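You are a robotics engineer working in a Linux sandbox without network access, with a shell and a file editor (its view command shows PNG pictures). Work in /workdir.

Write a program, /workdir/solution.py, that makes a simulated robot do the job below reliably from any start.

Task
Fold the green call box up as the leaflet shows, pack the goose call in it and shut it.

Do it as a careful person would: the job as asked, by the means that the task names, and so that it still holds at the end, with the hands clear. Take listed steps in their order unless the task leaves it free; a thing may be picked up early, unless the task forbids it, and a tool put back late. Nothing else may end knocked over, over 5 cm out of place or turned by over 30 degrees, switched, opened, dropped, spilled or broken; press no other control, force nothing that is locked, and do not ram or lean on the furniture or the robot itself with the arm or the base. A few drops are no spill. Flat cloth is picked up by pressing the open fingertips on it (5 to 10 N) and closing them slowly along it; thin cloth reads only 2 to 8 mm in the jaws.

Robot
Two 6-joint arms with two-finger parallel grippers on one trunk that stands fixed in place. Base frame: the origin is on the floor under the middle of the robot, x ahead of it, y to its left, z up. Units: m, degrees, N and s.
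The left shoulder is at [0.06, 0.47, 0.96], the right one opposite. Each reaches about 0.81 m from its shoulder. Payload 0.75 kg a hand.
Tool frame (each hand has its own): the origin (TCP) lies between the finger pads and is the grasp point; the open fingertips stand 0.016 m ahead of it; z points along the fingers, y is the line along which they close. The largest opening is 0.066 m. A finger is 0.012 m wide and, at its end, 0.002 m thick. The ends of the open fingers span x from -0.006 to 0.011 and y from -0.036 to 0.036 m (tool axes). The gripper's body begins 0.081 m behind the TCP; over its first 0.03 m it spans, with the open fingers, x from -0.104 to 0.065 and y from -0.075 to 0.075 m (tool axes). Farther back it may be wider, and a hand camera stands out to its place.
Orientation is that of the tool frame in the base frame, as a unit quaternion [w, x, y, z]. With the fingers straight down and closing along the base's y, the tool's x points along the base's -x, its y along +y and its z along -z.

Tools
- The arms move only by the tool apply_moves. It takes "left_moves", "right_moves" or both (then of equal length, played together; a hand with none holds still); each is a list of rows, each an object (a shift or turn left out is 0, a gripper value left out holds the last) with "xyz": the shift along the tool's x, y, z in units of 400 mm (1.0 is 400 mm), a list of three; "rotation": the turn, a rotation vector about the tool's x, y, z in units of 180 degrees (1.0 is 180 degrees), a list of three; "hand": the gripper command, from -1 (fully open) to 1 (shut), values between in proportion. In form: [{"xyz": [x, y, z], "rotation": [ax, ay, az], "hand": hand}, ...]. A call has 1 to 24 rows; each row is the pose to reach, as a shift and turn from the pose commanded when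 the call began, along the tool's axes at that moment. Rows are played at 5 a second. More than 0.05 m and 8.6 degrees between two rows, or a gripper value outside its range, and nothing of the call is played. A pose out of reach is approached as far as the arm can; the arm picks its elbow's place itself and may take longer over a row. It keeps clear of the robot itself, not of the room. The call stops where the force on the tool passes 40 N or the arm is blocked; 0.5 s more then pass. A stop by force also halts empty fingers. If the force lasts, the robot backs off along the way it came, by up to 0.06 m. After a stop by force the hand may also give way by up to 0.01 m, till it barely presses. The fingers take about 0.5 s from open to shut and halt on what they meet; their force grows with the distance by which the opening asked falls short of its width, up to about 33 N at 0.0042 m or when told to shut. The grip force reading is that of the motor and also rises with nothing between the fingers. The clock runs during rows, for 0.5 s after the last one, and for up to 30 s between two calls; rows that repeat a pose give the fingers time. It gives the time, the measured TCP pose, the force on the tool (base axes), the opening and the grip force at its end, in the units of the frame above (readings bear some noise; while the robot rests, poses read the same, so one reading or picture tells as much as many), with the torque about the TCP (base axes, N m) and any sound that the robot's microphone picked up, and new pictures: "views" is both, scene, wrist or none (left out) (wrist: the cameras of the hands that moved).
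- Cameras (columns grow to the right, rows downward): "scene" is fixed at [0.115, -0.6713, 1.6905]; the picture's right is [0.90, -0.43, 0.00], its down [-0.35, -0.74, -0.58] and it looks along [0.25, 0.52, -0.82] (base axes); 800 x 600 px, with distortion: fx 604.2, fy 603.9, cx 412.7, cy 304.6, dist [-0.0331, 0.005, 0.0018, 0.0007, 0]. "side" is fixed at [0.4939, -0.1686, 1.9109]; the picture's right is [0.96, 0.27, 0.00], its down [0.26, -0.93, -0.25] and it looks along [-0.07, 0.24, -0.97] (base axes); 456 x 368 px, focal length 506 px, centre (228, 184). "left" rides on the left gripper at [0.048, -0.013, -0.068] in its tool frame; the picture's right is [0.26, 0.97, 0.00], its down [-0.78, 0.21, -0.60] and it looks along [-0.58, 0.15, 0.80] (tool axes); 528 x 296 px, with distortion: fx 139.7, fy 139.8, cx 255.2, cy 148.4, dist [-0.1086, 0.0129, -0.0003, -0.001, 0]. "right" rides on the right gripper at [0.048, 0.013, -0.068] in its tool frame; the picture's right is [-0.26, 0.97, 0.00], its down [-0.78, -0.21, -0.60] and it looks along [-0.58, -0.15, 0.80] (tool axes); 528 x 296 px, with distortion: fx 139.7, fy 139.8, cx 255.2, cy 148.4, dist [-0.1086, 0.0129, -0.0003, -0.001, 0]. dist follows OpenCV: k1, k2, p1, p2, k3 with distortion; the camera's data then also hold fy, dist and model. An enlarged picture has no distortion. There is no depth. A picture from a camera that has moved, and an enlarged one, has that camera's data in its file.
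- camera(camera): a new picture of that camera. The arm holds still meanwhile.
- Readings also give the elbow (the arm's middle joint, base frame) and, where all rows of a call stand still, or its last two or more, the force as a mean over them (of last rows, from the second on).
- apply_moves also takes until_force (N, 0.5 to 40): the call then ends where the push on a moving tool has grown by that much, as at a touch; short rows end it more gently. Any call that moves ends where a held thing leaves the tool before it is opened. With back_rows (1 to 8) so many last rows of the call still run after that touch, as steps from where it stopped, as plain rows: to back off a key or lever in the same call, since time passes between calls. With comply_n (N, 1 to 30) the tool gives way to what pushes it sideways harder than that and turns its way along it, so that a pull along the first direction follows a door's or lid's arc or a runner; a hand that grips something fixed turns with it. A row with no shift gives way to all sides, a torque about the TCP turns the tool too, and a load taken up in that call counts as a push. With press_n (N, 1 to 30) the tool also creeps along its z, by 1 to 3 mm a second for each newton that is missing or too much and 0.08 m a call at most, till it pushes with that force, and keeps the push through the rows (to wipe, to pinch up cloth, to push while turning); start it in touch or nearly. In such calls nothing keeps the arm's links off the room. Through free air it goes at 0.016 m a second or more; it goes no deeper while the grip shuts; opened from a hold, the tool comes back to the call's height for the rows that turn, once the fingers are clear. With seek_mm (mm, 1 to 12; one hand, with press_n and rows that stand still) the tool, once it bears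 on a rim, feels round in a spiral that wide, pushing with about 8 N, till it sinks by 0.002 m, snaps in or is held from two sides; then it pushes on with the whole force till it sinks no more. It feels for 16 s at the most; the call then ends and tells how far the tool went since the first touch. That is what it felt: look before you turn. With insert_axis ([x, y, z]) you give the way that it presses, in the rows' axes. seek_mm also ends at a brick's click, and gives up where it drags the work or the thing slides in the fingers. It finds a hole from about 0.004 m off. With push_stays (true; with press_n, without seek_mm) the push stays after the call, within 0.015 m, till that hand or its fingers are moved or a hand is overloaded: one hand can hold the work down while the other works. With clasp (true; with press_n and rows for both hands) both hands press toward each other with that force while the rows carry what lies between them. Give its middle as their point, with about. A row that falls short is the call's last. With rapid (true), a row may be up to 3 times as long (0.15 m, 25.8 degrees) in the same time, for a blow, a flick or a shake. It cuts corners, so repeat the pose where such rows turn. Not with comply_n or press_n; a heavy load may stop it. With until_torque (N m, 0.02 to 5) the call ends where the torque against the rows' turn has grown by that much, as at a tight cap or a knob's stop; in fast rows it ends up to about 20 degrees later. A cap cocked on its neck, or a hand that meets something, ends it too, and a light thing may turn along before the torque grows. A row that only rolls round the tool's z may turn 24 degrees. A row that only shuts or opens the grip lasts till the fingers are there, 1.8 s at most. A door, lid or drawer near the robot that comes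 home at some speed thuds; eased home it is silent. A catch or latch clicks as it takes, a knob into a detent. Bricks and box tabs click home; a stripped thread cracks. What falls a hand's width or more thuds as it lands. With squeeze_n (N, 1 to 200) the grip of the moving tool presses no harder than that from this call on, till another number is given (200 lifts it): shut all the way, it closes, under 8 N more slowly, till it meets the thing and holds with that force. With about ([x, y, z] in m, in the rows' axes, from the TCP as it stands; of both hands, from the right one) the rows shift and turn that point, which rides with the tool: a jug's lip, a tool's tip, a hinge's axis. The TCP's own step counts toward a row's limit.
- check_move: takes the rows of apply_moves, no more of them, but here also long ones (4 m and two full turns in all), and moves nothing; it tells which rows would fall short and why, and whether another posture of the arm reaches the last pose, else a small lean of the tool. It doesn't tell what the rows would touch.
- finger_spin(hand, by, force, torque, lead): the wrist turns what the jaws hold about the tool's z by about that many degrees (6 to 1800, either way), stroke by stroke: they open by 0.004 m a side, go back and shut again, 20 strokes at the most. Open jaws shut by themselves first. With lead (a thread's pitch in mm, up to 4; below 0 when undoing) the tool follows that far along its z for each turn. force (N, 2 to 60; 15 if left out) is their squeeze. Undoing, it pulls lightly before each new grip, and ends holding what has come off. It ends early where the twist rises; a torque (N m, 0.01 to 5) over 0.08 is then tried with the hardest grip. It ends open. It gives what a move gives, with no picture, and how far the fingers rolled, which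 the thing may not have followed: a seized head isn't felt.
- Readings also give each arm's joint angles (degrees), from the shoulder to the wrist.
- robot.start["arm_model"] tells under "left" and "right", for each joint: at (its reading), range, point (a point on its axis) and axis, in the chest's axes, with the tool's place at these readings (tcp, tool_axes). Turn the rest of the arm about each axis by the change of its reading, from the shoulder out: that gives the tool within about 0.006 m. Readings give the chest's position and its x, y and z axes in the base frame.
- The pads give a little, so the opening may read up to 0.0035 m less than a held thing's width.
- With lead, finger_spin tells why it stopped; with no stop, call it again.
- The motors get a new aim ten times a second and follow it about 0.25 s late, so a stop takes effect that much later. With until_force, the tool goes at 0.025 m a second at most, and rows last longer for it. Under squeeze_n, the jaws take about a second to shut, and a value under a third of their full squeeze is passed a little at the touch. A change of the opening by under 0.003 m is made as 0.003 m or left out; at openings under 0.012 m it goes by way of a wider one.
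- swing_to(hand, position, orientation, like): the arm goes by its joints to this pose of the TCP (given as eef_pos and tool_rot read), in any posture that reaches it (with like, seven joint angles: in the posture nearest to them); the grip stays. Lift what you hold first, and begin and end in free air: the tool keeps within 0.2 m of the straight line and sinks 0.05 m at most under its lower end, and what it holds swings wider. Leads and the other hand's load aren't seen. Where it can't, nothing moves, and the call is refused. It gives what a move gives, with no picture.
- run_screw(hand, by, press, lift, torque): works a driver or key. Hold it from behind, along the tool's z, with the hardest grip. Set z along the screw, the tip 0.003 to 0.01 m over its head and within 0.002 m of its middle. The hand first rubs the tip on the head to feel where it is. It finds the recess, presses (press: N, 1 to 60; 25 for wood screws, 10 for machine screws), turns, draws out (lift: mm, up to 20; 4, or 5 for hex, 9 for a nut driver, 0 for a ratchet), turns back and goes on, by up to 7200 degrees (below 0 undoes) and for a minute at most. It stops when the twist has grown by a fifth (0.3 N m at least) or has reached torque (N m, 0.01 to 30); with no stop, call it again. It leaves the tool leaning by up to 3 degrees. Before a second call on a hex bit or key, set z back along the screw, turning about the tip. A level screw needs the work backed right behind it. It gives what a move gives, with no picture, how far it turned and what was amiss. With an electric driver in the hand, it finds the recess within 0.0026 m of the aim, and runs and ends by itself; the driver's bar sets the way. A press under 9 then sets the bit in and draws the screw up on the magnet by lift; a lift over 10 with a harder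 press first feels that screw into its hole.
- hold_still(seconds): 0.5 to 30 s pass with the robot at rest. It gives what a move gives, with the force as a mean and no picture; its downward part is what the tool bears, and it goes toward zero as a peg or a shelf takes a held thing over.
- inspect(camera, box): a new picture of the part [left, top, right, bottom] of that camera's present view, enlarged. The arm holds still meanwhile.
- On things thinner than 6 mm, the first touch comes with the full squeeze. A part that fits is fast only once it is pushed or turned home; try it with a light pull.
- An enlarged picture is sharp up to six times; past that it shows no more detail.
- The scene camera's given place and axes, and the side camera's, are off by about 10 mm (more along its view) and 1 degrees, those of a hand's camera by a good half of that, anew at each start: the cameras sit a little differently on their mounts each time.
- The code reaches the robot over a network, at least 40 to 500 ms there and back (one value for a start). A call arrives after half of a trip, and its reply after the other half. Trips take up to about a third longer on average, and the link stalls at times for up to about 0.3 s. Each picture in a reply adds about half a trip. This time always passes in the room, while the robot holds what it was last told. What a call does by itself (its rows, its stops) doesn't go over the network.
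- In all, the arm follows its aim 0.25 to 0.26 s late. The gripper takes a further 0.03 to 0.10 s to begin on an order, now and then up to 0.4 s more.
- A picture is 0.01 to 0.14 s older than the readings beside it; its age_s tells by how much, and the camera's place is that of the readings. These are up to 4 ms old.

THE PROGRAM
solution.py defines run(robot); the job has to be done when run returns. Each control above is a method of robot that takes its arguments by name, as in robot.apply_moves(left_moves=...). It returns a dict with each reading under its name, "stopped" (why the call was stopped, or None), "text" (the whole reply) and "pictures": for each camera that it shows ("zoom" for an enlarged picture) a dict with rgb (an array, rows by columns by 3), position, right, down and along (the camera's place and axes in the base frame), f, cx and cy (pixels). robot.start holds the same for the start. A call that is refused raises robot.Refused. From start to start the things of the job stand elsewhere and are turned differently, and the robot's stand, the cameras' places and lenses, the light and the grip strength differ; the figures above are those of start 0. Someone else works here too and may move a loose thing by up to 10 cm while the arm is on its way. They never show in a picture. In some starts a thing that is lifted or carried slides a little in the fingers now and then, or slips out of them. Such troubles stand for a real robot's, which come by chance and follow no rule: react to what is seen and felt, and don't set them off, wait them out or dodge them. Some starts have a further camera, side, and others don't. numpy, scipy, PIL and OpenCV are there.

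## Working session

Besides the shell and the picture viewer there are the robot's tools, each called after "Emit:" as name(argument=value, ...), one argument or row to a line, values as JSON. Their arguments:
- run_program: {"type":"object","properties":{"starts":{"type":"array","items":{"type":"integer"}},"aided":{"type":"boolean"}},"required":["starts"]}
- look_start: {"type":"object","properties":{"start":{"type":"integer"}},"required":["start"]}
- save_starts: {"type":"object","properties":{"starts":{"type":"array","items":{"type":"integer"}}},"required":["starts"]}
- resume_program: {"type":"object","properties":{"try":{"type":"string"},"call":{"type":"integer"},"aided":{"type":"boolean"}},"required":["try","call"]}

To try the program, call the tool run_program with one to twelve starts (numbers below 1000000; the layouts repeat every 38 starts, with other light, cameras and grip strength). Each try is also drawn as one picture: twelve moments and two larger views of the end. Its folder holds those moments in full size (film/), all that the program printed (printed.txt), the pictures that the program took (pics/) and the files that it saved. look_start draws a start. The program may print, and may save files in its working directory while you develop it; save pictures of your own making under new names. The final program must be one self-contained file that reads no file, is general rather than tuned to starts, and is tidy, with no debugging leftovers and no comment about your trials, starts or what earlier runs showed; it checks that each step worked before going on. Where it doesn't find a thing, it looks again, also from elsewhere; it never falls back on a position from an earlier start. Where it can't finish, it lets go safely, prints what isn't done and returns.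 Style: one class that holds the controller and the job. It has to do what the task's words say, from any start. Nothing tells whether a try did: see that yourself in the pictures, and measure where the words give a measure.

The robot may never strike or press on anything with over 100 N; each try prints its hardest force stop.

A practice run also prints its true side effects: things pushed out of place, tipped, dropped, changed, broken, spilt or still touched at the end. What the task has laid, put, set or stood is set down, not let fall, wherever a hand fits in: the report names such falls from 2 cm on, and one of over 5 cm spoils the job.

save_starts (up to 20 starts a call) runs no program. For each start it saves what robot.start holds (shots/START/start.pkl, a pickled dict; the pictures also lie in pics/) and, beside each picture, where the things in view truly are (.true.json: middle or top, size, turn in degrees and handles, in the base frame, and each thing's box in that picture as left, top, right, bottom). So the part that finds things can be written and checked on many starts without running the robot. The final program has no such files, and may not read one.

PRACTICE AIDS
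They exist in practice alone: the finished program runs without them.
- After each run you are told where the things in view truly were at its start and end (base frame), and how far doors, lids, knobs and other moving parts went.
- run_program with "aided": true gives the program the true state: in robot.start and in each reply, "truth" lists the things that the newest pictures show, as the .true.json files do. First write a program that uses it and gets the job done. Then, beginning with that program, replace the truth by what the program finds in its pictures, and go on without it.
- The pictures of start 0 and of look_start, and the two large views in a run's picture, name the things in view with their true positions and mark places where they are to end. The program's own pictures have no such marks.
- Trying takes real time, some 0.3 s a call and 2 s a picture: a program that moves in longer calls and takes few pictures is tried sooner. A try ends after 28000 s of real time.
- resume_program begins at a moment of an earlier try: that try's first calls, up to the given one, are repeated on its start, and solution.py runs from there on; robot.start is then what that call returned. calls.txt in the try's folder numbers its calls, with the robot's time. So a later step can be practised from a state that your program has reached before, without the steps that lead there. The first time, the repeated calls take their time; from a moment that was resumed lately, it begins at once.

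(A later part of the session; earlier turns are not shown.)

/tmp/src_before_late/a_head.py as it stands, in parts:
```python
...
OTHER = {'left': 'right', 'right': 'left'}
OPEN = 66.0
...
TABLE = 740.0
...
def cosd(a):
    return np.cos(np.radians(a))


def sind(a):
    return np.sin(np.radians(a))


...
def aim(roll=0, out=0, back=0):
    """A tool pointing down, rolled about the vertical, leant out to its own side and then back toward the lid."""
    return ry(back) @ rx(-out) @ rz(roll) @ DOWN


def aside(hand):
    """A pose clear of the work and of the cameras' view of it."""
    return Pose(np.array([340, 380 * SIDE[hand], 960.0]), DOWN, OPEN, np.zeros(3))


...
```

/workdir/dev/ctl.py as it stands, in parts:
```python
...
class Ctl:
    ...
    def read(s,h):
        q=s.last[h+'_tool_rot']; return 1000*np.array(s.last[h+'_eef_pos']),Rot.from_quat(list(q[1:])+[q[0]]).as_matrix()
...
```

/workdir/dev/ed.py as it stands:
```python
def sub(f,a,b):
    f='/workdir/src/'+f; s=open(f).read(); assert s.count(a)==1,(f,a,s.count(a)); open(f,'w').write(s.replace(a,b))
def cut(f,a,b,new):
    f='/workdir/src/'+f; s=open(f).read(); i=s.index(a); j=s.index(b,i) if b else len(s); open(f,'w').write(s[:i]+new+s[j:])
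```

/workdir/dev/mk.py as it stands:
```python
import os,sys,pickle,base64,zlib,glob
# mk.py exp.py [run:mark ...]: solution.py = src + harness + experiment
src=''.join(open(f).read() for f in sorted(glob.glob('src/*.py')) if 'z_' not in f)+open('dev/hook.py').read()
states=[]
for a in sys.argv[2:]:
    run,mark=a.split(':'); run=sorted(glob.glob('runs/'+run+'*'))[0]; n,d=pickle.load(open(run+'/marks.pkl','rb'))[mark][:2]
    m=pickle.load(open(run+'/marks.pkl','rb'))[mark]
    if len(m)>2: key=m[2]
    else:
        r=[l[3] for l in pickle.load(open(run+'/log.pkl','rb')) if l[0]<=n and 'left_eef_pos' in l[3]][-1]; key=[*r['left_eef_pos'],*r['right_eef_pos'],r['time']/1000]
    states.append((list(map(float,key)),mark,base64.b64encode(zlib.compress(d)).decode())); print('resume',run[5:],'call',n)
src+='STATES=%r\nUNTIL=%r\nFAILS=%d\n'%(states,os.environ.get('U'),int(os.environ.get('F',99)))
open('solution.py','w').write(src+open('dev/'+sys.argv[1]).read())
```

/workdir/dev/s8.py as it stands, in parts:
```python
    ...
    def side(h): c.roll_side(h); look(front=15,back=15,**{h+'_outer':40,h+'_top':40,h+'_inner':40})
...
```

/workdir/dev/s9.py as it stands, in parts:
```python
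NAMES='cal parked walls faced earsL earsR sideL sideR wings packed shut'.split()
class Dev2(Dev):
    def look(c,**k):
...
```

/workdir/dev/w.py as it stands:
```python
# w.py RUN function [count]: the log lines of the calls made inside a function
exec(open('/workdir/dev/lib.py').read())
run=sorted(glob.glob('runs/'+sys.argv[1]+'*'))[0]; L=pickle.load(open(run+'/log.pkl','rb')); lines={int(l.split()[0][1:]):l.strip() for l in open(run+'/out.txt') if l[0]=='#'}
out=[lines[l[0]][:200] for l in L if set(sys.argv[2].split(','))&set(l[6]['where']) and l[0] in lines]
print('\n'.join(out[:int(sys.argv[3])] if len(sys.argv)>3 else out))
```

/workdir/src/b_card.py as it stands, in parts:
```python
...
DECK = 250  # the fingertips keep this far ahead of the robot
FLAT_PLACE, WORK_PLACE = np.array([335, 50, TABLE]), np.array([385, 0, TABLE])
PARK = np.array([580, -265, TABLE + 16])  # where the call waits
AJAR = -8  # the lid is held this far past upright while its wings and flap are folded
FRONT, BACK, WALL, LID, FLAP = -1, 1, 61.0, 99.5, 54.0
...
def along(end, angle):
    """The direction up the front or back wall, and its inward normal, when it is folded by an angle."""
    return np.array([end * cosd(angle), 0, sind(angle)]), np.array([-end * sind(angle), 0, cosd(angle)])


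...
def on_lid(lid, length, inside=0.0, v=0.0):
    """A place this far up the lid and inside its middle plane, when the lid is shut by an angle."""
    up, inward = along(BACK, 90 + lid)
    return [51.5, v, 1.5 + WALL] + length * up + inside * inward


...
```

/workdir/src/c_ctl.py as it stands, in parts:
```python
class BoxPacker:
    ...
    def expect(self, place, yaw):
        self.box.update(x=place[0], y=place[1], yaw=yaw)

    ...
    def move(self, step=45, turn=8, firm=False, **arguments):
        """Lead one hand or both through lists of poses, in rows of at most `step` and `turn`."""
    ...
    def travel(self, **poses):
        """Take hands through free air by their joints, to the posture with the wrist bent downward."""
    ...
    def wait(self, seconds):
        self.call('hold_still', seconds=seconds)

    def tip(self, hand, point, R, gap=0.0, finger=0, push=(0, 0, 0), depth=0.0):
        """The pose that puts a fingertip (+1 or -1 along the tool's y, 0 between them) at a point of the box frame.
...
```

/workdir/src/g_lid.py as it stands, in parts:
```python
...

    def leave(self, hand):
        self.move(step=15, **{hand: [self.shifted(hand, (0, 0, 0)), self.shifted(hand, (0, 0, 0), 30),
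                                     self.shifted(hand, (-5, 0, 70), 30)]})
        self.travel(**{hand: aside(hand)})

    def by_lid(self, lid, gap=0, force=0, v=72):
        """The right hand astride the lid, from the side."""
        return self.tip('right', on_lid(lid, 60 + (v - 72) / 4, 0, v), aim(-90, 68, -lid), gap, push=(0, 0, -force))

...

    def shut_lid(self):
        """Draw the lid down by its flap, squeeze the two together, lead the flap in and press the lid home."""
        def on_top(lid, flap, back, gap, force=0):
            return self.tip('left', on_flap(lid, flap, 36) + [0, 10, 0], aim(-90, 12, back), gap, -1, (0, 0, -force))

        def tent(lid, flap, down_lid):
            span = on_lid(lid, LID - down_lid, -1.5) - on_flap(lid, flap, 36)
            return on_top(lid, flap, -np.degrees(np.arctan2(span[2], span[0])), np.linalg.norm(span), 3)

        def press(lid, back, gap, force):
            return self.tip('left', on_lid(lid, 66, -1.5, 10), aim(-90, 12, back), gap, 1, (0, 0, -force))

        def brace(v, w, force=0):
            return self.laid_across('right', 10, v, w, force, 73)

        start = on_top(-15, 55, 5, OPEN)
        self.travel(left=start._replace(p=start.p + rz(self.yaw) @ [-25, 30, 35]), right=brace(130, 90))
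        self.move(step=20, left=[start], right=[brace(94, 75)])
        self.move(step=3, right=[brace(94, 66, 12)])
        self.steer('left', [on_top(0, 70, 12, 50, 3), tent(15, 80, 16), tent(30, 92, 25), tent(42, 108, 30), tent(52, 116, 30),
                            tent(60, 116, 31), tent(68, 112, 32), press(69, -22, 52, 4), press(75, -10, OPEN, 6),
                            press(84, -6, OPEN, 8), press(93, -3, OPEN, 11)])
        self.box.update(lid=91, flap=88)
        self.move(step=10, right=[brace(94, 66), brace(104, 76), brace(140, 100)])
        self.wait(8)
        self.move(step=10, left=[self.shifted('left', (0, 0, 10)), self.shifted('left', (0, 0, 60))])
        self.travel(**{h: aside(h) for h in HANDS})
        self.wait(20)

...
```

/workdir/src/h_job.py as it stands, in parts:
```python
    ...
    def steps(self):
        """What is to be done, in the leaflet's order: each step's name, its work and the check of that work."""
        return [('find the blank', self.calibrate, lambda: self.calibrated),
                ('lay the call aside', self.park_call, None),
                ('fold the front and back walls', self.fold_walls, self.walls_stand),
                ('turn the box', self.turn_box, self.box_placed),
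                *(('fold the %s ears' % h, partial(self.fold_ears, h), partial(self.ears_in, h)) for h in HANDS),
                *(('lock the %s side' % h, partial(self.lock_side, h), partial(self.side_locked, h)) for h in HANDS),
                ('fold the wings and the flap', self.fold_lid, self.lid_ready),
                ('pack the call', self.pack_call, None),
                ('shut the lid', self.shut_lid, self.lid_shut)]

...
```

```bash
cd /workdir && python3 - <<'E'
exec(open('dev/ed.py').read())
cut('g_lid.py','    def leave(self, hand):','    def shut_lid(self):','''    def by_lid(self, hand, lid, gap=0, force=0, v=72):
        """A hand astride the lid, from the side."""
        return self.tip(hand, on_lid(lid, 60 + (v - 72) / 4, 0, v), aim(-90, 68, -lid), gap, push=(0, 0, -force))

    def by_flap(self, hand, flap, gap=0, force=0, radius=28, lid=AJAR):
        """A hand astride the tuck flap."""
        place = on_lid(lid, LID, 0, 25) + radius * along(BACK, 90 + lid + flap)[0]
        return self.tip(hand, place, aim(-90, 15, -lid - flap), gap, push=(0, 0, -force))

    def take_flap(self, hand):
        """Pinch the tuck flap and slide the box by it to where both hands reach the lid."""
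        flap, lid = self.box['flap'], self.box['lid']
        self.travel(**{hand: self.by_flap(hand, max(flap, 20), OPEN, radius=90, lid=lid), OTHER[hand]: aside(OTHER[hand])})
        self.move(step=20, **{hand: [self.by_flap(hand, max(flap, 10), OPEN, radius=60, lid=lid)]
                              + [self.by_flap(hand, flap, gap, lid=lid) for gap in (OPEN, 0, 0)]})
        self.expect(LID_PLACE, 0)
        self.move(step=10, turn=3, **{hand: [self.by_flap(hand, flap)]})

    def bend_flap(self, hand):
        """Pinch the lid past its wing with one hand, while the other bends the flap that it holds past square."""
        def turn(*stages):
            self.move(**{OTHER[hand]: [self.by_flap(OTHER[hand], max(flap, self.box['flap']), lid=lid) for lid, flap in stages],
                         hand: [self.by_lid(hand, lid, force=5) for lid, _ in stages]})

        self.travel(**{hand: self.by_lid(hand, AJAR, OPEN, v=165)})
        self.move(step=20, **{hand: [self.by_lid(hand, AJAR, gap) for gap in (OPEN, 0, 0)]})
        turn((-12, 20), (-16, 40), (-20, 60))
        turn((-23, 80), (-26, 100), (-26, 118))
        turn((-22, 100), (-15, 80), (AJAR, 65))
        self.move(step=20, **{hand: [self.by_lid(hand, AJAR, gap) for gap in (0, 50, 50)] + [self.by_lid(hand, AJAR, 50, v=165)]})

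    def fold_wing(self, hand):
        """Fold a wing round onto the lid and pinch it there, so that it springs back no further than square.

        The other hand presses the box down by the middle of the flap: held at an end, the box would swing round.
        """
        def finger(angle, gap, clear, force=0, radius=36):
            inside, out = radius * sind(angle) - clear * cosd(angle), radius * cosd(angle) + clear * sind(angle)
            return self.tip(hand, on_lid(AJAR, 55, inside, 86.9 + out), aim(-90, 68, -AJAR), gap, -1,
                            (-force * cosd(angle), -force * sind(angle), 0))

        holding = partial(self.by_flap, OTHER[hand], 65)
        self.take_flap(OTHER[hand])
        if self.box['flap'] < 45:
            self.bend_flap(hand)
        self.box.update(lid=-3, flap=60)
        self.move(**{OTHER[hand]: [holding(force=8)]})
        self.travel(**{hand: finger(0, 50, 20, radius=85)})
        self.move(step=15, **{hand: [finger(0, 50, 20)]})
        for stages in (((0, 50, 4), (20, 50, 4, 2), (40, 50, 4, 3), (60, 50, 3, 3.5)),
                       ((80, 50, 2, 4), (100, 48, 2, 3), (115, 42, 2)), ((130, 32, 1.5), (147, 23, 1.5), (165, 13, 1.5))):
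            self.move(step=10, **{hand: [finger(*stage) for stage in stages]})
        self.wait(6)
        self.box[hand + ' wing'] = 95
        self.move(step=15, **{hand: [finger(140, 40, 3), finger(110, 50, 3), finger(80, 50, 6), finger(30, 50, 10, radius=90)]})
        self.move(**{OTHER[hand]: [holding(), holding(), holding(44), holding(44)]})
        self.move(step=15, **{OTHER[hand]: [holding(44, radius=85)]})
        self.travel(**{OTHER[hand]: aside(OTHER[hand])})

    def wing_folded(self, hand):
        self.look(**{'lid': 15, 'flap': 50, hand + ' wing': 90})
        return self.box['flap'] > 40 and self.box[hand + ' wing'] > 70

''')
sub('b_card.py',"FLAT_PLACE, WORK_PLACE = np.array([335, 50, TABLE]), np.array([385, 0, TABLE])","FLAT_PLACE, WORK_PLACE, LID_PLACE = (np.array([*place, TABLE]) for place in ((335, 50), (385, 0), (362, 15)))")
sub('h_job.py',"""                ('fold the wings and the flap', self.fold_lid, self.lid_ready),
""","""                *(('fold the flap and the %s wing' % h, partial(self.fold_wing, h), partial(self.wing_folded, h))
                  for h in ('right', 'left')),
""")
E
sed -i "s/sideL sideR wings packed shut/sideL sideR wingR wings packed shut/" dev/s9.py
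F=2 python3 dev/mk.py s9.py && python3 dev/dry.py 1 | tail -40; cat dev/sum.sh
```

```text
== cal call 22 t=47
== parked call 29 t=64
  #52 ['lift_lid:886'] {'right limit j1': 6, 'right table': 1}
== loose call 56 t=132
  #64 ['fold_front:923'] {'right table': 3}
== walls call 79 t=216
== faced call 84 t=230
  #85 ['press_base:996'] {'right box': 9}
== earsL call 104 t=290
== earsR call 124 t=351
  #137 ['lead:1062'] {'left jump': -21}
== sideL call 148 t=401
  #157 ['lead:1062'] {'right jump': -21}
== sideR call 168 t=444
  #174 ['turn:1279'] {'left deck': 7}
== wingR call 189 t=493
== wings call 204 t=531
== packed call 213 t=554
  #215 ['shut_lid:1339'] {'right table': -4}
== shut call 233 t=612
The box is folded, packed and shut.
time 612 calls 233
#!/bin/bash
# one line per step of each run of a batch
for r in runs/$1*; do echo "$r"; python3 - $r <<'P'
import sys,re
st={};line=[];shown={}
for l in open(sys.argv[1]+'/out.txt'):
    if l.startswith('#'):
        for k,v in re.findall(r' (\w+)=(\S+)',l.split('|',1)[1]): st[k]=v
        n=l.split()[0]
        if 'stopped' in l: line.append(n+('SLIP' if 'left the tool' in l else 'stop'))
        if 'heard' in l: line.append(n+l.split('heard:')[1].split()[0])
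        if 'out of reach' in l: line.append(n+'reach')
    elif l.startswith('=='):
        d=' '.join('%s=%s'%(k,v) for k,v in st.items() if shown.get(k,'0')!=v and (k in('box','call') or abs(int(v)-int(shown.get(k,0)))>3)); shown.update({k:v for k,v in st.items() if ' %s='%k in ' '+d})
        w=l.split(); print(' ',w[1],w[3],d,*line); line=[]
    elif l.startswith('  look'):
        m=re.match(r'  look (\S+) (\[.*?\]) (.*)',l); big={k:v for k,v in eval(m[3]).items() if abs(v[0]-v[1])>(22 if 'ear' in k else 9)}
        if float(m[1])<.9 or big: line.append('look%s%s'%(m[1],str(big).replace(' ','') if big else ''))
    elif not l.startswith(('offset','  seen')): line.append(l.strip()[:100])
print('  END',' '.join('%s=%s'%(k,v) for k,v in st.items() if shown.get(k,'0')!=v and (k in('box','call') or abs(int(v)-int(shown.get(k,0)))>3)),*line)
P
grep -h "Trouble\|Error\|Not done" $r/printed.txt | tail -1; done
```

```bash
cd /workdir && sed -n 1339p solution.py; python3 dev/w.py 074_start48 shut_lid,pack_call
```

```text
        self.move(step=3, right=[brace(94, 66, 12)])
#402 R[191 284 174] e[1 -2 4] |
#404 R[207 300 95] e[1 -0 -0] F[-17 7 -0] |
#406 R[237 271 3] e[-1 0 -2] g30.9 | call=(583,-277,756,90,1)
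#407 R[-39 205 18] e[1 0 -1] g30.9 | call=(313,-190,772,87,1)
#408 R[11 -0 22] e[1 -0 -1] g30.9 F[-6 15 3] | Rw=103 T=62 call=(371,11,775,86,19)
#409 R[13 -2 11] e[3 -2 1] g30.9 F[-7 16 6] | box=(364,19,741,-4) call=(373,13,764,86,19)
#410 R[-48 1 117] e[-2 0 -1] | B=89 F=89 Lw=89 Lid=-4 T=50 box=(364,19,741,-5) call=(380,12,759,85)
#411 R[-44 48 161] e[-1 -0 -1] F[8 -15 -2] |
#413 R[-67 199 160] e[3 -1 0] |
#414 L[31 40 223] e[0 -0 1] F[-15 12 -5] R[10 130 89] e[0 -0 -1] g0.0 |
#415 L[55 11 183] e[0 1 -4] F[-12 11 -2] R[10 94 73] e[0 0 -2] g0.0 |
#416 R[10 95 66] e[-0 1 0] g0.0 F[-4 3 19] | Ri=85 Rt=94
#417 L[66 10 162] e[-1 0 -3] F[21 -19 1] | B=90 Lid=8 T=61
#418 L[30 11 142] e[-1 1 -1] F[17 -15 0] | B=91 Lid=22 T=72
#419 L[14 11 128] e[-1 1 1] | Lid=37 T=89
#420 L[2 8 113] e[-4 -1 -2] | Lid=47 T=108
#421 L[-6 9 105] e[-4 -1 -1] | Li=87 Lid=54 T=115
#422 L[-11 9 95] e[-4 -1 -3] | B=90 Lid=64 box=(364,19,741,-6) call=(381,12,759,85)
#423 L[-12 10 87] e[-1 -0 -2] | F=90 Lt=92 Lid=71 T=113 box=(365,19,741,-6)
#424 L[-2 15 86] e[7 5 -1] | B=91 F=89 Li=88 Lid=68 T=104
#425 L[-3 17 76] e[9 7 -5] | Lid=78 T=99
#426 L[-14 14 63] e[0 4 -7] | Lid=91 T=88 box=(364,19,741,-5) call=(380,12,759,85)
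#427 L[-13 13 63] e[1 3 2] F[-10 19 24] | Lid=92
#428 R[9 139 101] e[-1 -1 1] g0.0 | box=(365,16,741,-6) call=(381,10,759,85)
#429 | call=(381,9,759,85)
#430 L[-12 10 123] e[2 -0 3] | box=(365,15,741,-6)
#431 L[-47 393 204] e[-0 1 -0] R[4 398 207] e[1 -2 3] |
#432 |
```

```bash
cd /workdir && sed -i 's/(362, 15)))/(368, 15)))/' src/b_card.py && F=2 python3 dev/mk.py s9.py && python3 dev/dry.py 1 | tail -9
```

```text
== sideR call 168 t=444
  #174 ['turn:1279'] {'left deck': 7}
== wingR call 189 t=493
== wings call 204 t=530
== packed call 213 t=553
  #215 ['shut_lid:1339'] {'right table': -4}
== shut call 233 t=612
The box is folded, packed and shut.
time 612 calls 233
```

Emit:
run_program(
  starts=[55,56,57,58,59,60,61,62],
  aided=true,
)

```text
start 55: the program ran to its end; ended at 676 s after 322 calls; force stops 0; side effects: none; picture: runs/075_start55/film.png
truly, at the start (base frame, m): green call box middle [0.299, 0.061, 0.741], turned -113.0 degrees; goose call middle [0.377, -0.327, 0.756], turned -126.0 degrees; green call box inside top [0.303, 0.06, 0.743], turned -113.0 degrees; green call box right lid wing middle [0.407, -0.102, 0.741], turned to 0.0 degrees (shut 90.0, open 0.0); green call box right back ear middle [0.328, -0.078, 0.741], turned to 0.0 degrees (shut 90.0, open 0.0); green call box right inner wall middle [0.223, -0.119, 0.741], turned to -0.0 degrees (shut 90.0, open 0.0); green call box right wall top middle [0.236, -0.089, 0.741], turned to -0.0 degrees (shut 90.0, open 0.0); green call box right outer wall middle [0.249, -0.058, 0.741], turned to -0.0 degrees (shut 90.0, open 0.0); green call box lid middle [0.449, -0.001, 0.741], turned to -0.0 degrees (shut 90.0, open 0.0); green call box back wall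 middle [0.375, 0.03, 0.741], turned to -0.0 degrees (shut 90.0, open 0.0); green call box tuck flap middle [0.52, -0.031, 0.741], turned to -0.0 degrees (shut 90.0, open 0.0); green call box left back ear middle [0.419, 0.139, 0.741], turned to 0.0 degrees (shut 90.0, open 0.0); green call box left outer wall middle [0.349, 0.18, 0.741], turned to -0.0 degrees (shut 90.0, open 0.0); green call box front wall middle [0.223, 0.093, 0.741], turned to 0.0 degrees (shut 90.0, open 0.0); green call box left wall top middle [0.362, 0.212, 0.741], turned to -0.0 degrees (shut 90.0, open 0.0); green call box left front ear middle [0.27, 0.201, 0.741], turned to -0.0 degrees (shut 90.0, open 0.0)
truly, at the end (base frame, m): green call box middle [0.379, 0.014, 0.741], turned -89.0 degrees; goose call middle [0.395, 0.011, 0.759], turned -88.0 degrees; green call box inside top [0.383, 0.014, 0.743], turned -89.0 degrees; green call box left lid wing middle [0.411, 0.099, 0.854], turned to 95.8 degrees (shut 90.0, open 0.0); green call box left wall top middle [0.378, 0.109, 0.803], turned to 85.7 degrees (shut 90.0, open 0.0); green call box left outer wall middle [0.378, 0.112, 0.772], turned to 89.5 degrees (shut 90.0, open 0.0); green call box left inner wall middle [0.378, 0.105, 0.773], turned to 93.6 degrees (shut 90.0, open 0.0); green call box left back ear middle [0.407, 0.109, 0.771], turned to 89.4 degrees (shut 90.0, open 0.0); green call box right lid wing middle [0.414, -0.071, 0.854], turned to 94.6 degrees (shut 90.0, open 0.0); green call box right wall top middle [0.381, -0.081, 0.803], turned to 85.8 degrees (shut 90.0, open 0.0); green call box right outer wall middle [0.381, -0.085, 0.772], turned to 89.6 degrees (shut 90.0, open 0.0); green call box right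 inner wall middle [0.381, -0.077, 0.773], turned to 93.5 degrees (shut 90.0, open 0.0); green call box tuck flap middle [0.42, 0.015, 0.921], turned to 48.2 degrees (shut 90.0, open 0.0); green call box lid middle [0.435, 0.015, 0.852], turned to -3.8 degrees (shut 90.0, open 0.0); green call box front wall middle [0.327, 0.013, 0.772], turned to 89.1 degrees (shut 90.0, open 0.0); green call box back wall middle [0.431, 0.015, 0.772], turned to 89.6 degrees (shut 90.0, open 0.0)
truly, parts that move: green call box right lid wing turns from 90 (shut) to 0 (open) degrees: 0 at the start, -0.5 to 160.7 on the way, 94.6 at the end; green call box right back ear turns from 90 (shut) to 0 (open) degrees: 0 at the start, -28.4 to 162.3 on the way, 89.5 at the end; green call box right inner wall turns from 90 (shut) to 0 (open) degrees: -0 at the start, -0.1 to 107.1 on the way, 93.5 at the end; green call box right wall top turns from 90 (shut) to 0 (open) degrees: -0 at the start, -0 to 98.6 on the way, 85.8 at the end; green call box right outer wall turns from 90 (shut) to 0 (open) degrees: -0 at the start, -0 to 90.6 on the way, 89.6 at the end; green call box lid turns from 90 (shut) to 0 (open) degrees: -0 at the start, -27.3 to 59.6 on the way, -3.8 at the end; green call box back wall turns from 90 (shut) to 0 (open) degrees: -0 at the start, -0.3 to 148.3 on the way, 89.6 at the end; green call box tuck flap turns from 90 (shut) to 0 (open) degrees: -0 at the start, -0 to 114.7 on the way, 48.2 at the end
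Not done: shut the lid (the left arm cannot reach its work).

start 56: the program ran to its end; ended at 689 s after 354 calls; force stops 0; side effects: none; picture: runs/075_start56/film.png
truly, at the start (base frame, m): green call box middle [0.241, 0.04, 0.741], turned -104.0 degrees; goose call middle [0.41, -0.198, 0.756], turned -129.0 degrees; green call box inside top [0.245, 0.039, 0.743], turned -104.0 degrees; green call box left back ear middle [0.347, 0.135, 0.741], turned to 0.0 degrees (shut 90.0, open 0.0); green call box left lid wing middle [0.425, 0.107, 0.741], turned to 0.0 degrees (shut 90.0, open 0.0); green call box left wall top middle [0.28, 0.198, 0.741], turned to -0.0 degrees (shut 90.0, open 0.0); green call box left outer wall middle [0.272, 0.165, 0.741], turned to -0.0 degrees (shut 90.0, open 0.0); green call box left inner wall middle [0.288, 0.23, 0.741], turned to -0.0 degrees (shut 90.0, open 0.0); green call box back wall middle [0.321, 0.02, 0.741], turned to -0.0 degrees (shut 90.0, open 0.0); green call box lid middle [0.399, 0.001, 0.741], turned to -0.0 degrees (shut 90.0, open 0.0); green call box left front ear middle [0.191, 0.173, 0.741], turned to -0.0 degrees (shut 90.0, open 0.0); green call box tuck flap middle [0.473, -0.017, 0.741], turned to -0.0 degrees (shut 90.0, open 0.0); green call box right lid wing middle [0.373, -0.105, 0.741], turned to 0.0 degrees (shut 90.0, open 0.0); green call box right back ear middle [0.291, -0.093, 0.741], turned to 0.0 degrees (shut 90.0, open 0.0); leaflet middle [0.68, 0.193, 0.873], turned -85.0 degrees; green call box front wall middle [0.162, 0.059, 0.741], turned to 0.0 degrees (shut 90.0, open 0.0)
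truly, at the end (base frame, m): green call box middle [0.374, 0.018, 0.741], turned -89.0 degrees; goose call middle [0.391, 0.016, 0.759], turned -88.0 degrees; green call box inside top [0.378, 0.019, 0.743], turned -89.0 degrees; green call box left lid wing middle [0.405, 0.104, 0.854], turned to 97.0 degrees (shut 90.0, open 0.0); green call box left wall top middle [0.371, 0.114, 0.802], turned to 93.0 degrees (shut 90.0, open 0.0); green call box left outer wall middle [0.371, 0.117, 0.772], turned to 89.6 degrees (shut 90.0, open 0.0); green call box left inner wall middle [0.371, 0.11, 0.772], turned to 86.3 degrees (shut 90.0, open 0.0); green call box right lid wing middle [0.409, -0.065, 0.854], turned to 96.6 degrees (shut 90.0, open 0.0); green call box left back ear middle [0.4, 0.114, 0.771], turned to 89.4 degrees (shut 90.0, open 0.0); green call box right wall top middle [0.376, -0.077, 0.802], turned to 93.4 degrees (shut 90.0, open 0.0); green call box right outer wall middle [0.376, -0.08, 0.772], turned to 89.6 degrees (shut 90.0, open 0.0); green call box right inner wall middle [0.376, -0.073, 0.772], turned to 85.9 degrees (shut 90.0, open 0.0); green call box tuck flap middle [0.415, 0.019, 0.922], turned to 47.1 degrees (shut 90.0, open 0.0); green call box lid middle [0.429, 0.02, 0.852], turned to -4.0 degrees (shut 90.0, open 0.0); green call box front wall middle [0.322, 0.017, 0.772], turned to 89.2 degrees (shut 90.0, open 0.0); leaflet middle [0.68, 0.193, 0.873], turned -85.0 degrees
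truly, parts that move: green call box left back ear turns from 90 (shut) to 0 (open) degrees: 0 at the start, -33.7 to 164.6 on the way, 89.4 at the end; green call box left lid wing turns from 90 (shut) to 0 (open) degrees: 0 at the start, 0 to 165.5 on the way, 97 at the end; green call box left wall top turns from 90 (shut) to 0 (open) degrees: -0 at the start, -0.1 to 98.2 on the way, 93 at the end; green call box left outer wall turns from 90 (shut) to 0 (open) degrees: -0 at the start, -0 to 90.8 on the way, 89.6 at the end; green call box left inner wall turns from 90 (shut) to 0 (open) degrees: -0 at the start, -0.1 to 107.5 on the way, 86.3 at the end; green call box back wall turns from 90 (shut) to 0 (open) degrees: -0 at the start, -0.2 to 149.5 on the way, 89.6 at the end; green call box lid turns from 90 (shut) to 0 (open) degrees: -0 at the start, -27.4 to 58.1 on the way, -4 at the end; green call box left front ear turns from 90 (shut) to 0 (open) degrees: -0 at the start, -29.4 to 172 on the way, 89.6 at the end
Not done: shut the lid (the left arm cannot reach its work).

start 57: the program ran to its end; ended at 805 s after 389 calls; force stops 2, the hardest at 40 N; side effects: none; picture: runs/075_start57/film.png
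truly, at the start (base frame, m): green call box middle [0.374, 0.097, 0.741], turned -122.0 degrees; goose call middle [0.503, -0.171, 0.756], turned 124.0 degrees; green call box inside top [0.377, 0.095, 0.743], turned -122.0 degrees; green call box left front ear middle [0.367, 0.239, 0.741], turned to -0.0 degrees (shut 90.0, open 0.0); green call box left outer wall middle [0.442, 0.206, 0.741], turned to -0.0 degrees (shut 90.0, open 0.0); green call box front wall middle [0.304, 0.14, 0.741], turned to 0.0 degrees (shut 90.0, open 0.0); green call box left wall top middle [0.459, 0.235, 0.741], turned to -0.0 degrees (shut 90.0, open 0.0); green call box right inner wall middle [0.27, -0.07, 0.741], turned to -0.0 degrees (shut 90.0, open 0.0); green call box right wall top middle [0.288, -0.042, 0.741], turned to -0.0 degrees (shut 90.0, open 0.0); green call box right back ear middle [0.38, -0.045, 0.741], turned to 0.0 degrees (shut 90.0, open 0.0); green call box right outer wall middle [0.305, -0.013, 0.741], turned to -0.0 degrees (shut 90.0, open 0.0); green call box left inner wall middle [0.477, 0.263, 0.741], turned to -0.0 degrees (shut 90.0, open 0.0); green call box left back ear middle [0.504, 0.154, 0.741], turned to 0.0 degrees (shut 90.0, open 0.0); green call box right lid wing middle [0.454, -0.082, 0.741], turned to 0.0 degrees (shut 90.0, open 0.0); green call box back wall middle [0.443, 0.053, 0.741], turned to -0.0 degrees (shut 90.0, open 0.0); green call box right front ear middle [0.243, 0.04, 0.741], turned to -0.0 degrees (shut 90.0, open 0.0)
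truly, at the end (base frame, m): green call box middle [0.37, 0.006, 0.741], turned -92.0 degrees; green call box right wall top middle [0.367, -0.089, 0.802], turned to 94.6 degrees (shut 90.0, open 0.0); green call box left wall top middle [0.374, 0.101, 0.803], turned to 81.6 degrees (shut 90.0, open 0.0); green call box right outer wall middle [0.367, -0.092, 0.772], turned to 89.6 degrees (shut 90.0, open 0.0); green call box right inner wall middle [0.367, -0.085, 0.772], turned to 84.7 degrees (shut 90.0, open 0.0); green call box left outer wall middle [0.374, 0.105, 0.772], turned to 89.6 degrees (shut 90.0, open 0.0); green call box left inner wall middle [0.373, 0.098, 0.774], turned to 97.7 degrees (shut 90.0, open 0.0); green call box lid middle [0.37, 0.006, 0.8], turned to 91.5 degrees (shut 90.0, open 0.0); green call box front wall middle [0.318, 0.008, 0.772], turned to 89.2 degrees (shut 90.0, open 0.0); green call box back wall middle [0.421, 0.005, 0.772], turned to 91.2 degrees (shut 90.0, open 0.0)
truly, parts that move: green call box left front ear turns from 90 (shut) to 0 (open) degrees: -0 at the start, -28 to 172 on the way, 89.8 at the end; green call box left outer wall turns from 90 (shut) to 0 (open) degrees: -0 at the start, -0 to 90.8 on the way, 89.6 at the end; green call box front wall turns from 90 (shut) to 0 (open) degrees: 0 at the start, 0 to 148.5 on the way, 89.2 at the end; green call box left wall top turns from 90 (shut) to 0 (open) degrees: -0 at the start, -0.1 to 98.6 on the way, 81.6 at the end; green call box right inner wall turns from 90 (shut) to 0 (open) degrees: -0 at the start, -0.1 to 107.2 on the way, 84.7 at the end; green call box right wall top turns from 90 (shut) to 0 (open) degrees: -0 at the start, -0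 to 98.8 on the way, 94.6 at the end; green call box right back ear turns from 90 (shut) to 0 (open) degrees: 0 at the start, -30.7 to 163 on the way, 89.5 at the end; green call box right outer wall turns from 90 (shut) to 0 (open) degrees: -0 at the start, -0 to 90.6 on the way, 89.6 at the end
The box is folded, packed and shut.

start 58: the program ran to its end; ended at 696 s after 349 calls; force stops 0; side effects: none; picture: runs/075_start58/film.png
truly, at the start (base frame, m): green call box middle [0.312, 0.157, 0.741], turned -68.0 degrees; goose call middle [0.351, -0.247, 0.756], turned 133.0 degrees; green call box inside top [0.315, 0.159, 0.743], turned -68.0 degrees; green call box right inner wall middle [0.386, -0.024, 0.741], turned to -0.0 degrees (shut 90.0, open 0.0); green call box right wall top middle [0.373, 0.007, 0.741], turned to -0.0 degrees (shut 90.0, open 0.0); green call box back wall middle [0.388, 0.188, 0.741], turned to -0.0 degrees (shut 90.0, open 0.0); green call box right outer wall middle [0.36, 0.038, 0.741], turned to -0.0 degrees (shut 90.0, open 0.0); green call box right front ear middle [0.281, 0.018, 0.741], turned to -0.0 degrees (shut 90.0, open 0.0); green call box lid middle [0.462, 0.219, 0.741], turned to -0.0 degrees (shut 90.0, open 0.0); green call box left back ear middle [0.342, 0.297, 0.741], turned to 0.0 degrees (shut 90.0, open 0.0); green call box left outer wall middle [0.263, 0.277, 0.741], turned to -0.0 degrees (shut 90.0, open 0.0); green call box right back ear middle [0.431, 0.079, 0.741], turned to 0.0 degrees (shut 90.0, open 0.0); green call box left lid wing middle [0.421, 0.32, 0.741], turned to 0.0 degrees (shut 90.0, open 0.0); green call box front wall middle [0.236, 0.127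, 0.741], turned to 0.0 degrees (shut 90.0, open 0.0); green call box right lid wing middle [0.503, 0.118, 0.741], turned to 0.0 degrees (shut 90.0, open 0.0); green call box left wall top middle [0.25, 0.308, 0.741], turned to -0.0 degrees (shut 90.0, open 0.0)
truly, at the end (base frame, m): green call box right wall top middle [0.361, -0.086, 0.802], turned to 94.6 degrees (shut 90.0, open 0.0); green call box left wall top middle [0.379, 0.104, 0.803], turned to 84.7 degrees (shut 90.0, open 0.0); green call box right outer wall middle [0.36, -0.089, 0.772], turned to 89.6 degrees (shut 90.0, open 0.0); green call box left outer wall middle [0.38, 0.107, 0.772], turned to 89.6 degrees (shut 90.0, open 0.0); green call box right inner wall middle [0.361, -0.082, 0.772], turned to 84.7 degrees (shut 90.0, open 0.0); green call box left inner wall middle [0.379, 0.1, 0.773], turned to 94.6 degrees (shut 90.0, open 0.0); green call box lid middle [0.37, 0.009, 0.8], turned to 91.5 degrees (shut 90.0, open 0.0); green call box front wall middle [0.318, 0.014, 0.772], turned to 89.2 degrees (shut 90.0, open 0.0); green call box tuck flap middle [0.321, 0.014, 0.771], turned to 88.1 degrees (shut 90.0, open 0.0); green call box back wall middle [0.421, 0.004, 0.772], turned to 91.2 degrees (shut 90.0, open 0.0); leaflet middle [0.741, 0.14, 0.873], turned -90.0 degrees
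truly, parts that move: green call box right inner wall turns from 90 (shut) to 0 (open) degrees: -0 at the start, -0.1 to 106.7 on the way, 84.7 at the end; green call box right wall top turns from 90 (shut) to 0 (open) degrees: -0 at the start, -0.1 to 98.7 on the way, 94.6 at the end; green call box back wall turns from 90 (shut) to 0 (open) degrees: -0 at the start, -0.4 to 149.2 on the way, 91.2 at the end; green call box right outer wall turns from 90 (shut) to 0 (open) degrees: -0 at the start, -0 to 90.6 on the way, 89.6 at the end; green call box right front ear turns from 90 (shut) to 0 (open) degrees: -0 at the start, -30.5 to 172 on the way, 89.4 at the end; green call box lid turns from 90 (shut) to 0 (open) degrees: -0 at the start, -26.2 to 91.5 on the way, 91.5 at the end; green call box left back ear turns from 90 (shut) to 0 (open) degrees: 0 at the start, -32.5 to 163.4 on the way, 89.6 at the end; green call box left outer wall turns from 90 (shut) to 0 (open) degrees: -0 at the start, -0 to 90.8 on the way, 89.6 at the end
The box is folded, packed and shut.

start 59: the program ran to its end; ended at 643 s after 304 calls; force stops 0; side effects: none; picture: runs/075_start59/film.png
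truly, at the start (base frame, m): green call box middle [0.341, 0.03, 0.741], turned -77.0 degrees; goose call middle [0.399, -0.267, 0.756], turned -80.0 degrees; green call box inside top [0.345, 0.03, 0.743], turned -77.0 degrees; green call box left outer wall middle [0.311, 0.155, 0.741], turned to -0.0 degrees (shut 90.0, open 0.0); green call box back wall middle [0.421, 0.049, 0.741], turned to -0.0 degrees (shut 90.0, open 0.0); green call box left back ear middle [0.392, 0.162, 0.741], turned to 0.0 degrees (shut 90.0, open 0.0); green call box front wall middle [0.262, 0.011, 0.741], turned to 0.0 degrees (shut 90.0, open 0.0); green call box left wall top middle [0.304, 0.188, 0.741], turned to -0.0 degrees (shut 90.0, open 0.0); green call box left front ear middle [0.236, 0.125, 0.741], turned to -0.0 degrees (shut 90.0, open 0.0); green call box left inner wall middle [0.296, 0.22, 0.741], turned to -0.0 degrees (shut 90.0, open 0.0); green call box lid middle [0.499, 0.067, 0.741], turned to -0.0 degrees (shut 90.0, open 0.0); green call box left lid wing middle [0.474, 0.173, 0.741], turned to 0.0 degrees (shut 90.0, open 0.0); green call box right back ear middle [0.447, -0.066, 0.741], turned to 0.0 degrees (shut 90.0, open 0.0); green call box right outer wall middle [0.371, -0.096, 0.741], turned to -0.0 degrees (shut 90.0, open 0.0); green call box right front ear middle [0.29, -0.103, 0.741], turned to -0.0 degrees (shut 90.0, open 0.0); green call box right wall top middle [0.379, -0.129, 0.741], turned to -0.0 degrees (shut 90.0, open 0.0)
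truly, at the end (base frame, m): green call box middle [0.376, 0.013, 0.741], turned -92.0 degrees; goose call middle [0.392, 0.009, 0.759], turned -90.0 degrees; green call box inside top [0.38, 0.013, 0.743], turned -92.0 degrees; green call box left lid wing middle [0.412, 0.097, 0.854], turned to 96.7 degrees (shut 90.0, open 0.0); green call box left wall top middle [0.378, 0.109, 0.802], turned to 92.4 degrees (shut 90.0, open 0.0); green call box left outer wall middle [0.379, 0.112, 0.772], turned to 89.6 degrees (shut 90.0, open 0.0); green call box left inner wall middle [0.378, 0.105, 0.773], turned to 87.0 degrees (shut 90.0, open 0.0); green call box right lid wing middle [0.407, -0.072, 0.854], turned to 97.0 degrees (shut 90.0, open 0.0); green call box left back ear middle [0.408, 0.108, 0.771], turned to 89.5 degrees (shut 90.0, open 0.0); green call box right wall top middle [0.373, -0.082, 0.802], turned to 93.1 degrees (shut 90.0, open 0.0); green call box right outer wall middle [0.373, -0.085, 0.772], turned to 89.6 degrees (shut 90.0, open 0.0); green call box right inner wall middle [0.373, -0.078, 0.772], turned to 86.2 degrees (shut 90.0, open 0.0); green call box tuck flap middle [0.417, 0.012, 0.921], turned to 48.2 degrees (shut 90.0, open 0.0); green call box lid middle [0.432, 0.012, 0.852], turned to -3.8 degrees (shut 90.0, open 0.0); green call box front wall middle [0.324, 0.015, 0.772], turned to 89.1 degrees (shut 90.0, open 0.0); green call box back wall middle [0.427, 0.012, 0.772], turned to 89.4 degrees (shut 90.0, open 0.0)
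truly, parts that move: green call box left outer wall turns from 90 (shut) to 0 (open) degrees: -0 at the start, -0 to 90.8 on the way, 89.6 at the end; green call box back wall turns from 90 (shut) to 0 (open) degrees: -0 at the start, -0.4 to 149.3 on the way, 89.4 at the end; green call box left back ear turns from 90 (shut) to 0 (open) degrees: 0 at the start, -32.8 to 162.3 on the way, 89.5 at the end; green call box front wall turns from 90 (shut) to 0 (open) degrees: 0 at the start, 0 to 148.2 on the way, 89.1 at the end; green call box left wall top turns from 90 (shut) to 0 (open) degrees: -0 at the start, -0.1 to 98.1 on the way, 92.4 at the end; green call box left front ear turns from 90 (shut) to 0 (open) degrees: -0 at the start, -27.8 to 172 on the way, 89.9 at the end; green call box left inner wall turns from 90 (shut) to 0 (open) degrees: -0 at the start, -0.1 to 107.2 on the way, 87 at the end; green call box lid turns from 90 (shut) to 0 (open) degrees: -0 at the start, -26.4 to 56.7 on the way, -3.8 at the end
Not done: shut the lid (the left arm cannot reach its work).

start 60: the program ran to its end; ended at 735 s after 314 calls; force stops 0; side effects: none; picture: runs/075_start60/film.png
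truly, at the start (base frame, m): green call box middle [0.331, 0.133, 0.741], turned -86.0 degrees; goose call middle [0.328, -0.204, 0.756], turned 64.0 degrees; green call box inside top [0.335, 0.133, 0.743], turned -86.0 degrees; green call box right inner wall middle [0.345, -0.063, 0.741], turned to -0.0 degrees (shut 90.0, open 0.0); green call box left lid wing middle [0.485, 0.254, 0.741], turned to 0.0 degrees (shut 90.0, open 0.0); green call box right wall top middle [0.343, -0.03, 0.741], turned to -0.0 degrees (shut 90.0, open 0.0); green call box left back ear middle [0.402, 0.256, 0.741], turned to 0.0 degrees (shut 90.0, open 0.0); green call box right outer wall middle [0.34, 0.004, 0.741], turned to -0.0 degrees (shut 90.0, open 0.0); green call box right front ear middle [0.259, 0.01, 0.741], turned to -0.0 degrees (shut 90.0, open 0.0); green call box left outer wall middle [0.321, 0.261, 0.741], turned to -0.0 degrees (shut 90.0, open 0.0); green call box left wall top middle [0.319, 0.295, 0.741], turned to -0.0 degrees (shut 90.0, open 0.0); green call box right back ear middle [0.42, 0.022, 0.741], turned to 0.0 degrees (shut 90.0, open 0.0); green call box lid middle [0.493, 0.145, 0.741], turned to -0.0 degrees (shut 90.0, open 0.0); green call box left inner wall middle [0.316, 0.328, 0.741], turned to -0.0 degrees (shut 90.0, open 0.0); green call box back wall middle [0.413, 0.139, 0.741], turned to -0.0 degrees (shut 90.0, open 0.0); green call box tuck flap middle [0.569, 0.151, 0.741], turned to -0.0 degrees (shut 90.0, open 0.0)
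truly, at the end (base frame, m): green call box middle [0.382, 0.01, 0.741], turned -89.0 degrees; goose call middle [0.398, 0.006, 0.759], turned 92.0 degrees; green call box inside top [0.386, 0.01, 0.743], turned -89.0 degrees; green call box left lid wing middle [0.414, 0.095, 0.854], turned to 96.4 degrees (shut 90.0, open 0.0); green call box left wall top middle [0.381, 0.105, 0.802], turned to 93.1 degrees (shut 90.0, open 0.0); green call box left outer wall middle [0.38, 0.109, 0.772], turned to 89.6 degrees (shut 90.0, open 0.0); green call box right lid wing middle [0.416, -0.074, 0.854], turned to 95.7 degrees (shut 90.0, open 0.0); green call box left inner wall middle [0.381, 0.101, 0.772], turned to 86.2 degrees (shut 90.0, open 0.0); green call box left back ear middle [0.41, 0.105, 0.771], turned to 89.5 degrees (shut 90.0, open 0.0); green call box right wall top middle [0.383, -0.085, 0.802], turned to 93.7 degrees (shut 90.0, open 0.0); green call box right outer wall middle [0.383, -0.088, 0.772], turned to 89.6 degrees (shut 90.0, open 0.0); green call box right inner wall middle [0.383, -0.081, 0.772], turned to 85.6 degrees (shut 90.0, open 0.0); green call box tuck flap middle [0.422, 0.011, 0.921], turned to 48.5 degrees (shut 90.0, open 0.0); green call box lid middle [0.437, 0.011, 0.852], turned to -3.9 degrees (shut 90.0, open 0.0); green call box front wall middle [0.33, 0.009, 0.772], turned to 89.1 degrees (shut 90.0, open 0.0); green call box back wall middle [0.433, 0.011, 0.772], turned to 89.6 degrees (shut 90.0, open 0.0)
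truly, parts that move: green call box right inner wall turns from 90 (shut) to 0 (open) degrees: -0 at the start, -0 to 106.8 on the way, 85.6 at the end; green call box left lid wing turns from 90 (shut) to 0 (open) degrees: 0 at the start, 0 to 163.2 on the way, 96.4 at the end; green call box right wall top turns from 90 (shut) to 0 (open) degrees: -0 at the start, -0.3 to 98.7 on the way, 93.7 at the end; green call box left back ear turns from 90 (shut) to 0 (open) degrees: 0 at the start, -40.2 to 163.1 on the way, 89.5 at the end; green call box right outer wall turns from 90 (shut) to 0 (open) degrees: -0 at the start, -0 to 90.6 on the way, 89.6 at the end; green call box right front ear turns from 90 (shut) to 0 (open) degrees: -0 at the start, -31.6 to 172 on the way, 89.7 at the end; green call box left outer wall turns from 90 (shut) to 0 (open) degrees: -0 at the start, -0 to 90.8 on the way, 89.6 at the end; green call box left wall top turns from 90 (shut) to 0 (open) degrees: -0 at the start, -0.1 to 98.5 on the way, 93.1 at the end
Not done: shut the lid (the left arm cannot reach its work).

start 61: the program ran to its end; ended at 743 s after 339 calls; force stops 1, the hardest at 40 N; side effects: none; picture: runs/075_start61/film.png
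truly, at the start (base frame, m): green call box middle [0.291, -0.022, 0.741], turned -93.0 degrees; goose call middle [0.361, -0.369, 0.756], turned 69.0 degrees; green call box inside top [0.295, -0.023, 0.743], turned -93.0 degrees; green call box back wall middle [0.373, -0.027, 0.741], turned to -0.0 degrees (shut 90.0, open 0.0); green call box left back ear middle [0.378, 0.09, 0.741], turned to 0.0 degrees (shut 90.0, open 0.0); green call box left outer wall middle [0.298, 0.106, 0.741], turned to -0.0 degrees (shut 90.0, open 0.0); green call box lid middle [0.453, -0.031, 0.741], turned to -0.0 degrees (shut 90.0, open 0.0); green call box left lid wing middle [0.459, 0.078, 0.741], turned to 0.0 degrees (shut 90.0, open 0.0); green call box left wall top middle [0.3, 0.14, 0.741], turned to -0.0 degrees (shut 90.0, open 0.0); green call box front wall middle [0.21, -0.018, 0.741], turned to 0.0 degrees (shut 90.0, open 0.0); green call box left front ear middle [0.217, 0.099, 0.741], turned to -0.0 degrees (shut 90.0, open 0.0); green call box left inner wall middle [0.302, 0.173, 0.741], turned to -0.0 degrees (shut 90.0, open 0.0); green call box right back ear middle [0.365, -0.144, 0.741], turned to 0.0 degrees (shut 90.0, open 0.0); green call box right outer wall middle [0.284, -0.151, 0.741], turned to -0.0 degrees (shut 90.0, open 0.0); green call box right lid wing middle [0.447, -0.141, 0.741], turned to 0.0 degrees (shut 90.0, open 0.0); green call box tuck flap middle [0.53, -0.036, 0.741], turned to -0.0 degrees (shut 90.0, open 0.0)
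truly, at the end (base frame, m): green call box middle [0.388, 0.016, 0.741], turned -88.0 degrees; goose call middle [0.577, -0.272, 0.756], turned 91.0 degrees; green call box inside top [0.392, 0.016, 0.743], turned -88.0 degrees; green call box left lid wing middle [0.424, 0.124, 0.852], turned to 28.9 degrees (shut 90.0, open 0.0); green call box right lid wing middle [0.419, -0.067, 0.853], turned to 97.8 degrees (shut 90.0, open 0.0); green call box left wall top middle [0.384, 0.111, 0.803], turned to 85.9 degrees (shut 90.0, open 0.0); green call box right wall top middle [0.391, -0.079, 0.803], turned to 85.9 degrees (shut 90.0, open 0.0); green call box left outer wall middle [0.384, 0.115, 0.772], turned to 89.6 degrees (shut 90.0, open 0.0); green call box right outer wall middle [0.391, -0.082, 0.772], turned to 89.6 degrees (shut 90.0, open 0.0); green call box left inner wall middle [0.385, 0.108, 0.773], turned to 93.4 degrees (shut 90.0, open 0.0); green call box right inner wall middle [0.39, -0.075, 0.773], turned to 93.4 degrees (shut 90.0, open 0.0); green call box tuck flap middle [0.415, 0.017, 0.916], turned to 58.2 degrees (shut 90.0, open 0.0); green call box lid middle [0.438, 0.018, 0.852], turned to -0.5 degrees (shut 90.0, open 0.0); green call box front wall middle [0.336, 0.015, 0.772], turned to 89.6 degrees (shut 90.0, open 0.0); green call box back wall middle [0.439, 0.018, 0.772], turned to 90.5 degrees (shut 90.0, open 0.0); leaflet middle [0.679, 0.034, 0.873], turned -91.0 degrees
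truly, parts that move: green call box back wall turns from 90 (shut) to 0 (open) degrees: -0 at the start, -4.8 to 149.9 on the way, 90.5 at the end; green call box left back ear turns from 90 (shut) to 0 (open) degrees: 0 at the start, -35.2 to 163.8 on the way, 89.4 at the end; green call box left outer wall turns from 90 (shut) to 0 (open) degrees: -0 at the start, -0 to 90.8 on the way, 89.6 at the end; green call box lid turns from 90 (shut) to 0 (open) degrees: -0 at the start, -25.3 to 54.1 on the way, -0.5 at the end; green call box left lid wing turns from 90 (shut) to 0 (open) degrees: 0 at the start, 0 to 74.8 on the way, 28.9 at the end; green call box left wall top turns from 90 (shut) to 0 (open) degrees: -0 at the start, -0.1 to 97.5 on the way, 85.9 at the end; green call box front wall turns from 90 (shut) to 0 (open) degrees: 0 at the start, 0 to 148.2 on the way, 89.6 at the end; green call box left front ear turns from 90 (shut) to 0 (open) degrees: -0 at the start, -27.8 to 172 on the way, 89.4 at the end

start 62: the program ran to its end; ended at 662 s after 351 calls; force stops 0; side effects: none; picture: runs/075_start62/film.png
truly, at the start (base frame, m): green call box middle [0.34, 0.093, 0.741], turned -89.0 degrees; goose call middle [0.525, -0.116, 0.756], turned 21.0 degrees; green call box inside top [0.344, 0.093, 0.743], turned -89.0 degrees; green call box right inner wall middle [0.345, -0.103, 0.741], turned to -0.0 degrees (shut 90.0, open 0.0); green call box right wall top middle [0.344, -0.07, 0.741], turned to -0.0 degrees (shut 90.0, open 0.0); green call box left outer wall middle [0.337, 0.222, 0.741], turned to -0.0 degrees (shut 90.0, open 0.0); green call box left wall top middle [0.336, 0.256, 0.741],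 turned to -0.0 degrees (shut 90.0, open 0.0); green call box right outer wall middle [0.343, -0.036, 0.741], turned to -0.0 degrees (shut 90.0, open 0.0); green call box left inner wall middle [0.336, 0.289, 0.741], turned to -0.0 degrees (shut 90.0, open 0.0); green call box left back ear middle [0.418, 0.212, 0.741], turned to 0.0 degrees (shut 90.0, open 0.0); green call box left front ear middle [0.257, 0.209, 0.741], turned to -0.0 degrees (shut 90.0, open 0.0); green call box right front ear middle [0.262, -0.026, 0.741], turned to -0.0 degrees (shut 90.0, open 0.0); green call box right back ear middle [0.423, -0.022, 0.741], turned to 0.0 degrees (shut 90.0, open 0.0); green call box back wall middle [0.422, 0.095, 0.741], turned to -0.0 degrees (shut 90.0, open 0.0); green call box left lid wing middle [0.5, 0.206, 0.741], turned to 0.0 degrees (shut 90.0, open 0.0); green call box front wall middle [0.258, 0.091, 0.741], turned to 0.0 degrees (shut 90.0, open 0.0)
truly, at the end (base frame, m): green call box middle [0.374, 0.018, 0.741], turned -89.0 degrees; goose call middle [0.39, 0.014, 0.759], turned 92.0 degrees; green call box inside top [0.378, 0.018, 0.743], turned -89.0 degrees; green call box left lid wing middle [0.406, 0.103, 0.854], turned to 97.5 degrees (shut 90.0, open 0.0); green call box left wall top middle [0.372, 0.113, 0.802], turned to 93.8 degrees (shut 90.0, open 0.0); green call box left outer wall middle [0.372, 0.117, 0.772], turned to 89.6 degrees (shut 90.0, open 0.0); green call box left inner wall middle [0.372, 0.11, 0.772], turned to 85.5 degrees (shut 90.0, open 0.0); green call box left back ear middle [0.401, 0.114, 0.771], turned to 89.4 degrees (shut 90.0, open 0.0); green call box right lid wing middle [0.408, -0.065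, 0.854], turned to 98.7 degrees (shut 90.0, open 0.0); green call box right wall top middle [0.375, -0.077, 0.802], turned to 93.1 degrees (shut 90.0, open 0.0); green call box right outer wall middle [0.375, -0.08, 0.772], turned to 89.6 degrees (shut 90.0, open 0.0); green call box right inner wall middle [0.375, -0.073, 0.772], turned to 86.2 degrees (shut 90.0, open 0.0); green call box right back ear middle [0.404, -0.076, 0.771], turned to 89.6 degrees (shut 90.0, open 0.0); green call box tuck flap middle [0.415, 0.019, 0.922], turned to 46.7 degrees (shut 90.0, open 0.0); green call box lid middle [0.429, 0.019, 0.852], turned to -3.7 degrees (shut 90.0, open 0.0); green call box front wall middle [0.322, 0.017, 0.772], turned to 89.2 degrees (shut 90.0, open 0.0)
truly, parts that move: green call box right inner wall turns from 90 (shut) to 0 (open) degrees: -0 at the start, -0.1 to 108.3 on the way, 86.2 at the end; green call box right wall top turns from 90 (shut) to 0 (open) degrees: -0 at the start, -0.2 to 98.1 on the way, 93.1 at the end; green call box left outer wall turns from 90 (shut) to 0 (open) degrees: -0 at the start, -0 to 90.8 on the way, 89.6 at the end; green call box left wall top turns from 90 (shut) to 0 (open) degrees: -0 at the start, -0.1 to 98.4 on the way, 93.8 at the end; green call box right outer wall turns from 90 (shut) to 0 (open) degrees: -0 at the start, -0 to 90.7 on the way, 89.6 at the end; green call box left inner wall turns from 90 (shut) to 0 (open) degrees: -0 at the start, -0.1 to 111 on the way, 85.5 at the end; green call box left back ear turns from 90 (shut) to 0 (open) degrees: 0 at the start, -35.7 to 164.8 on the way, 89.4 at the end; green call box left front ear turns from 90 (shut) to 0 (open) degrees: -0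 at the start, -27.9 to 172 on the way, 89.4 at the end
Not done: shut the lid (the left arm cannot reach its work).
```

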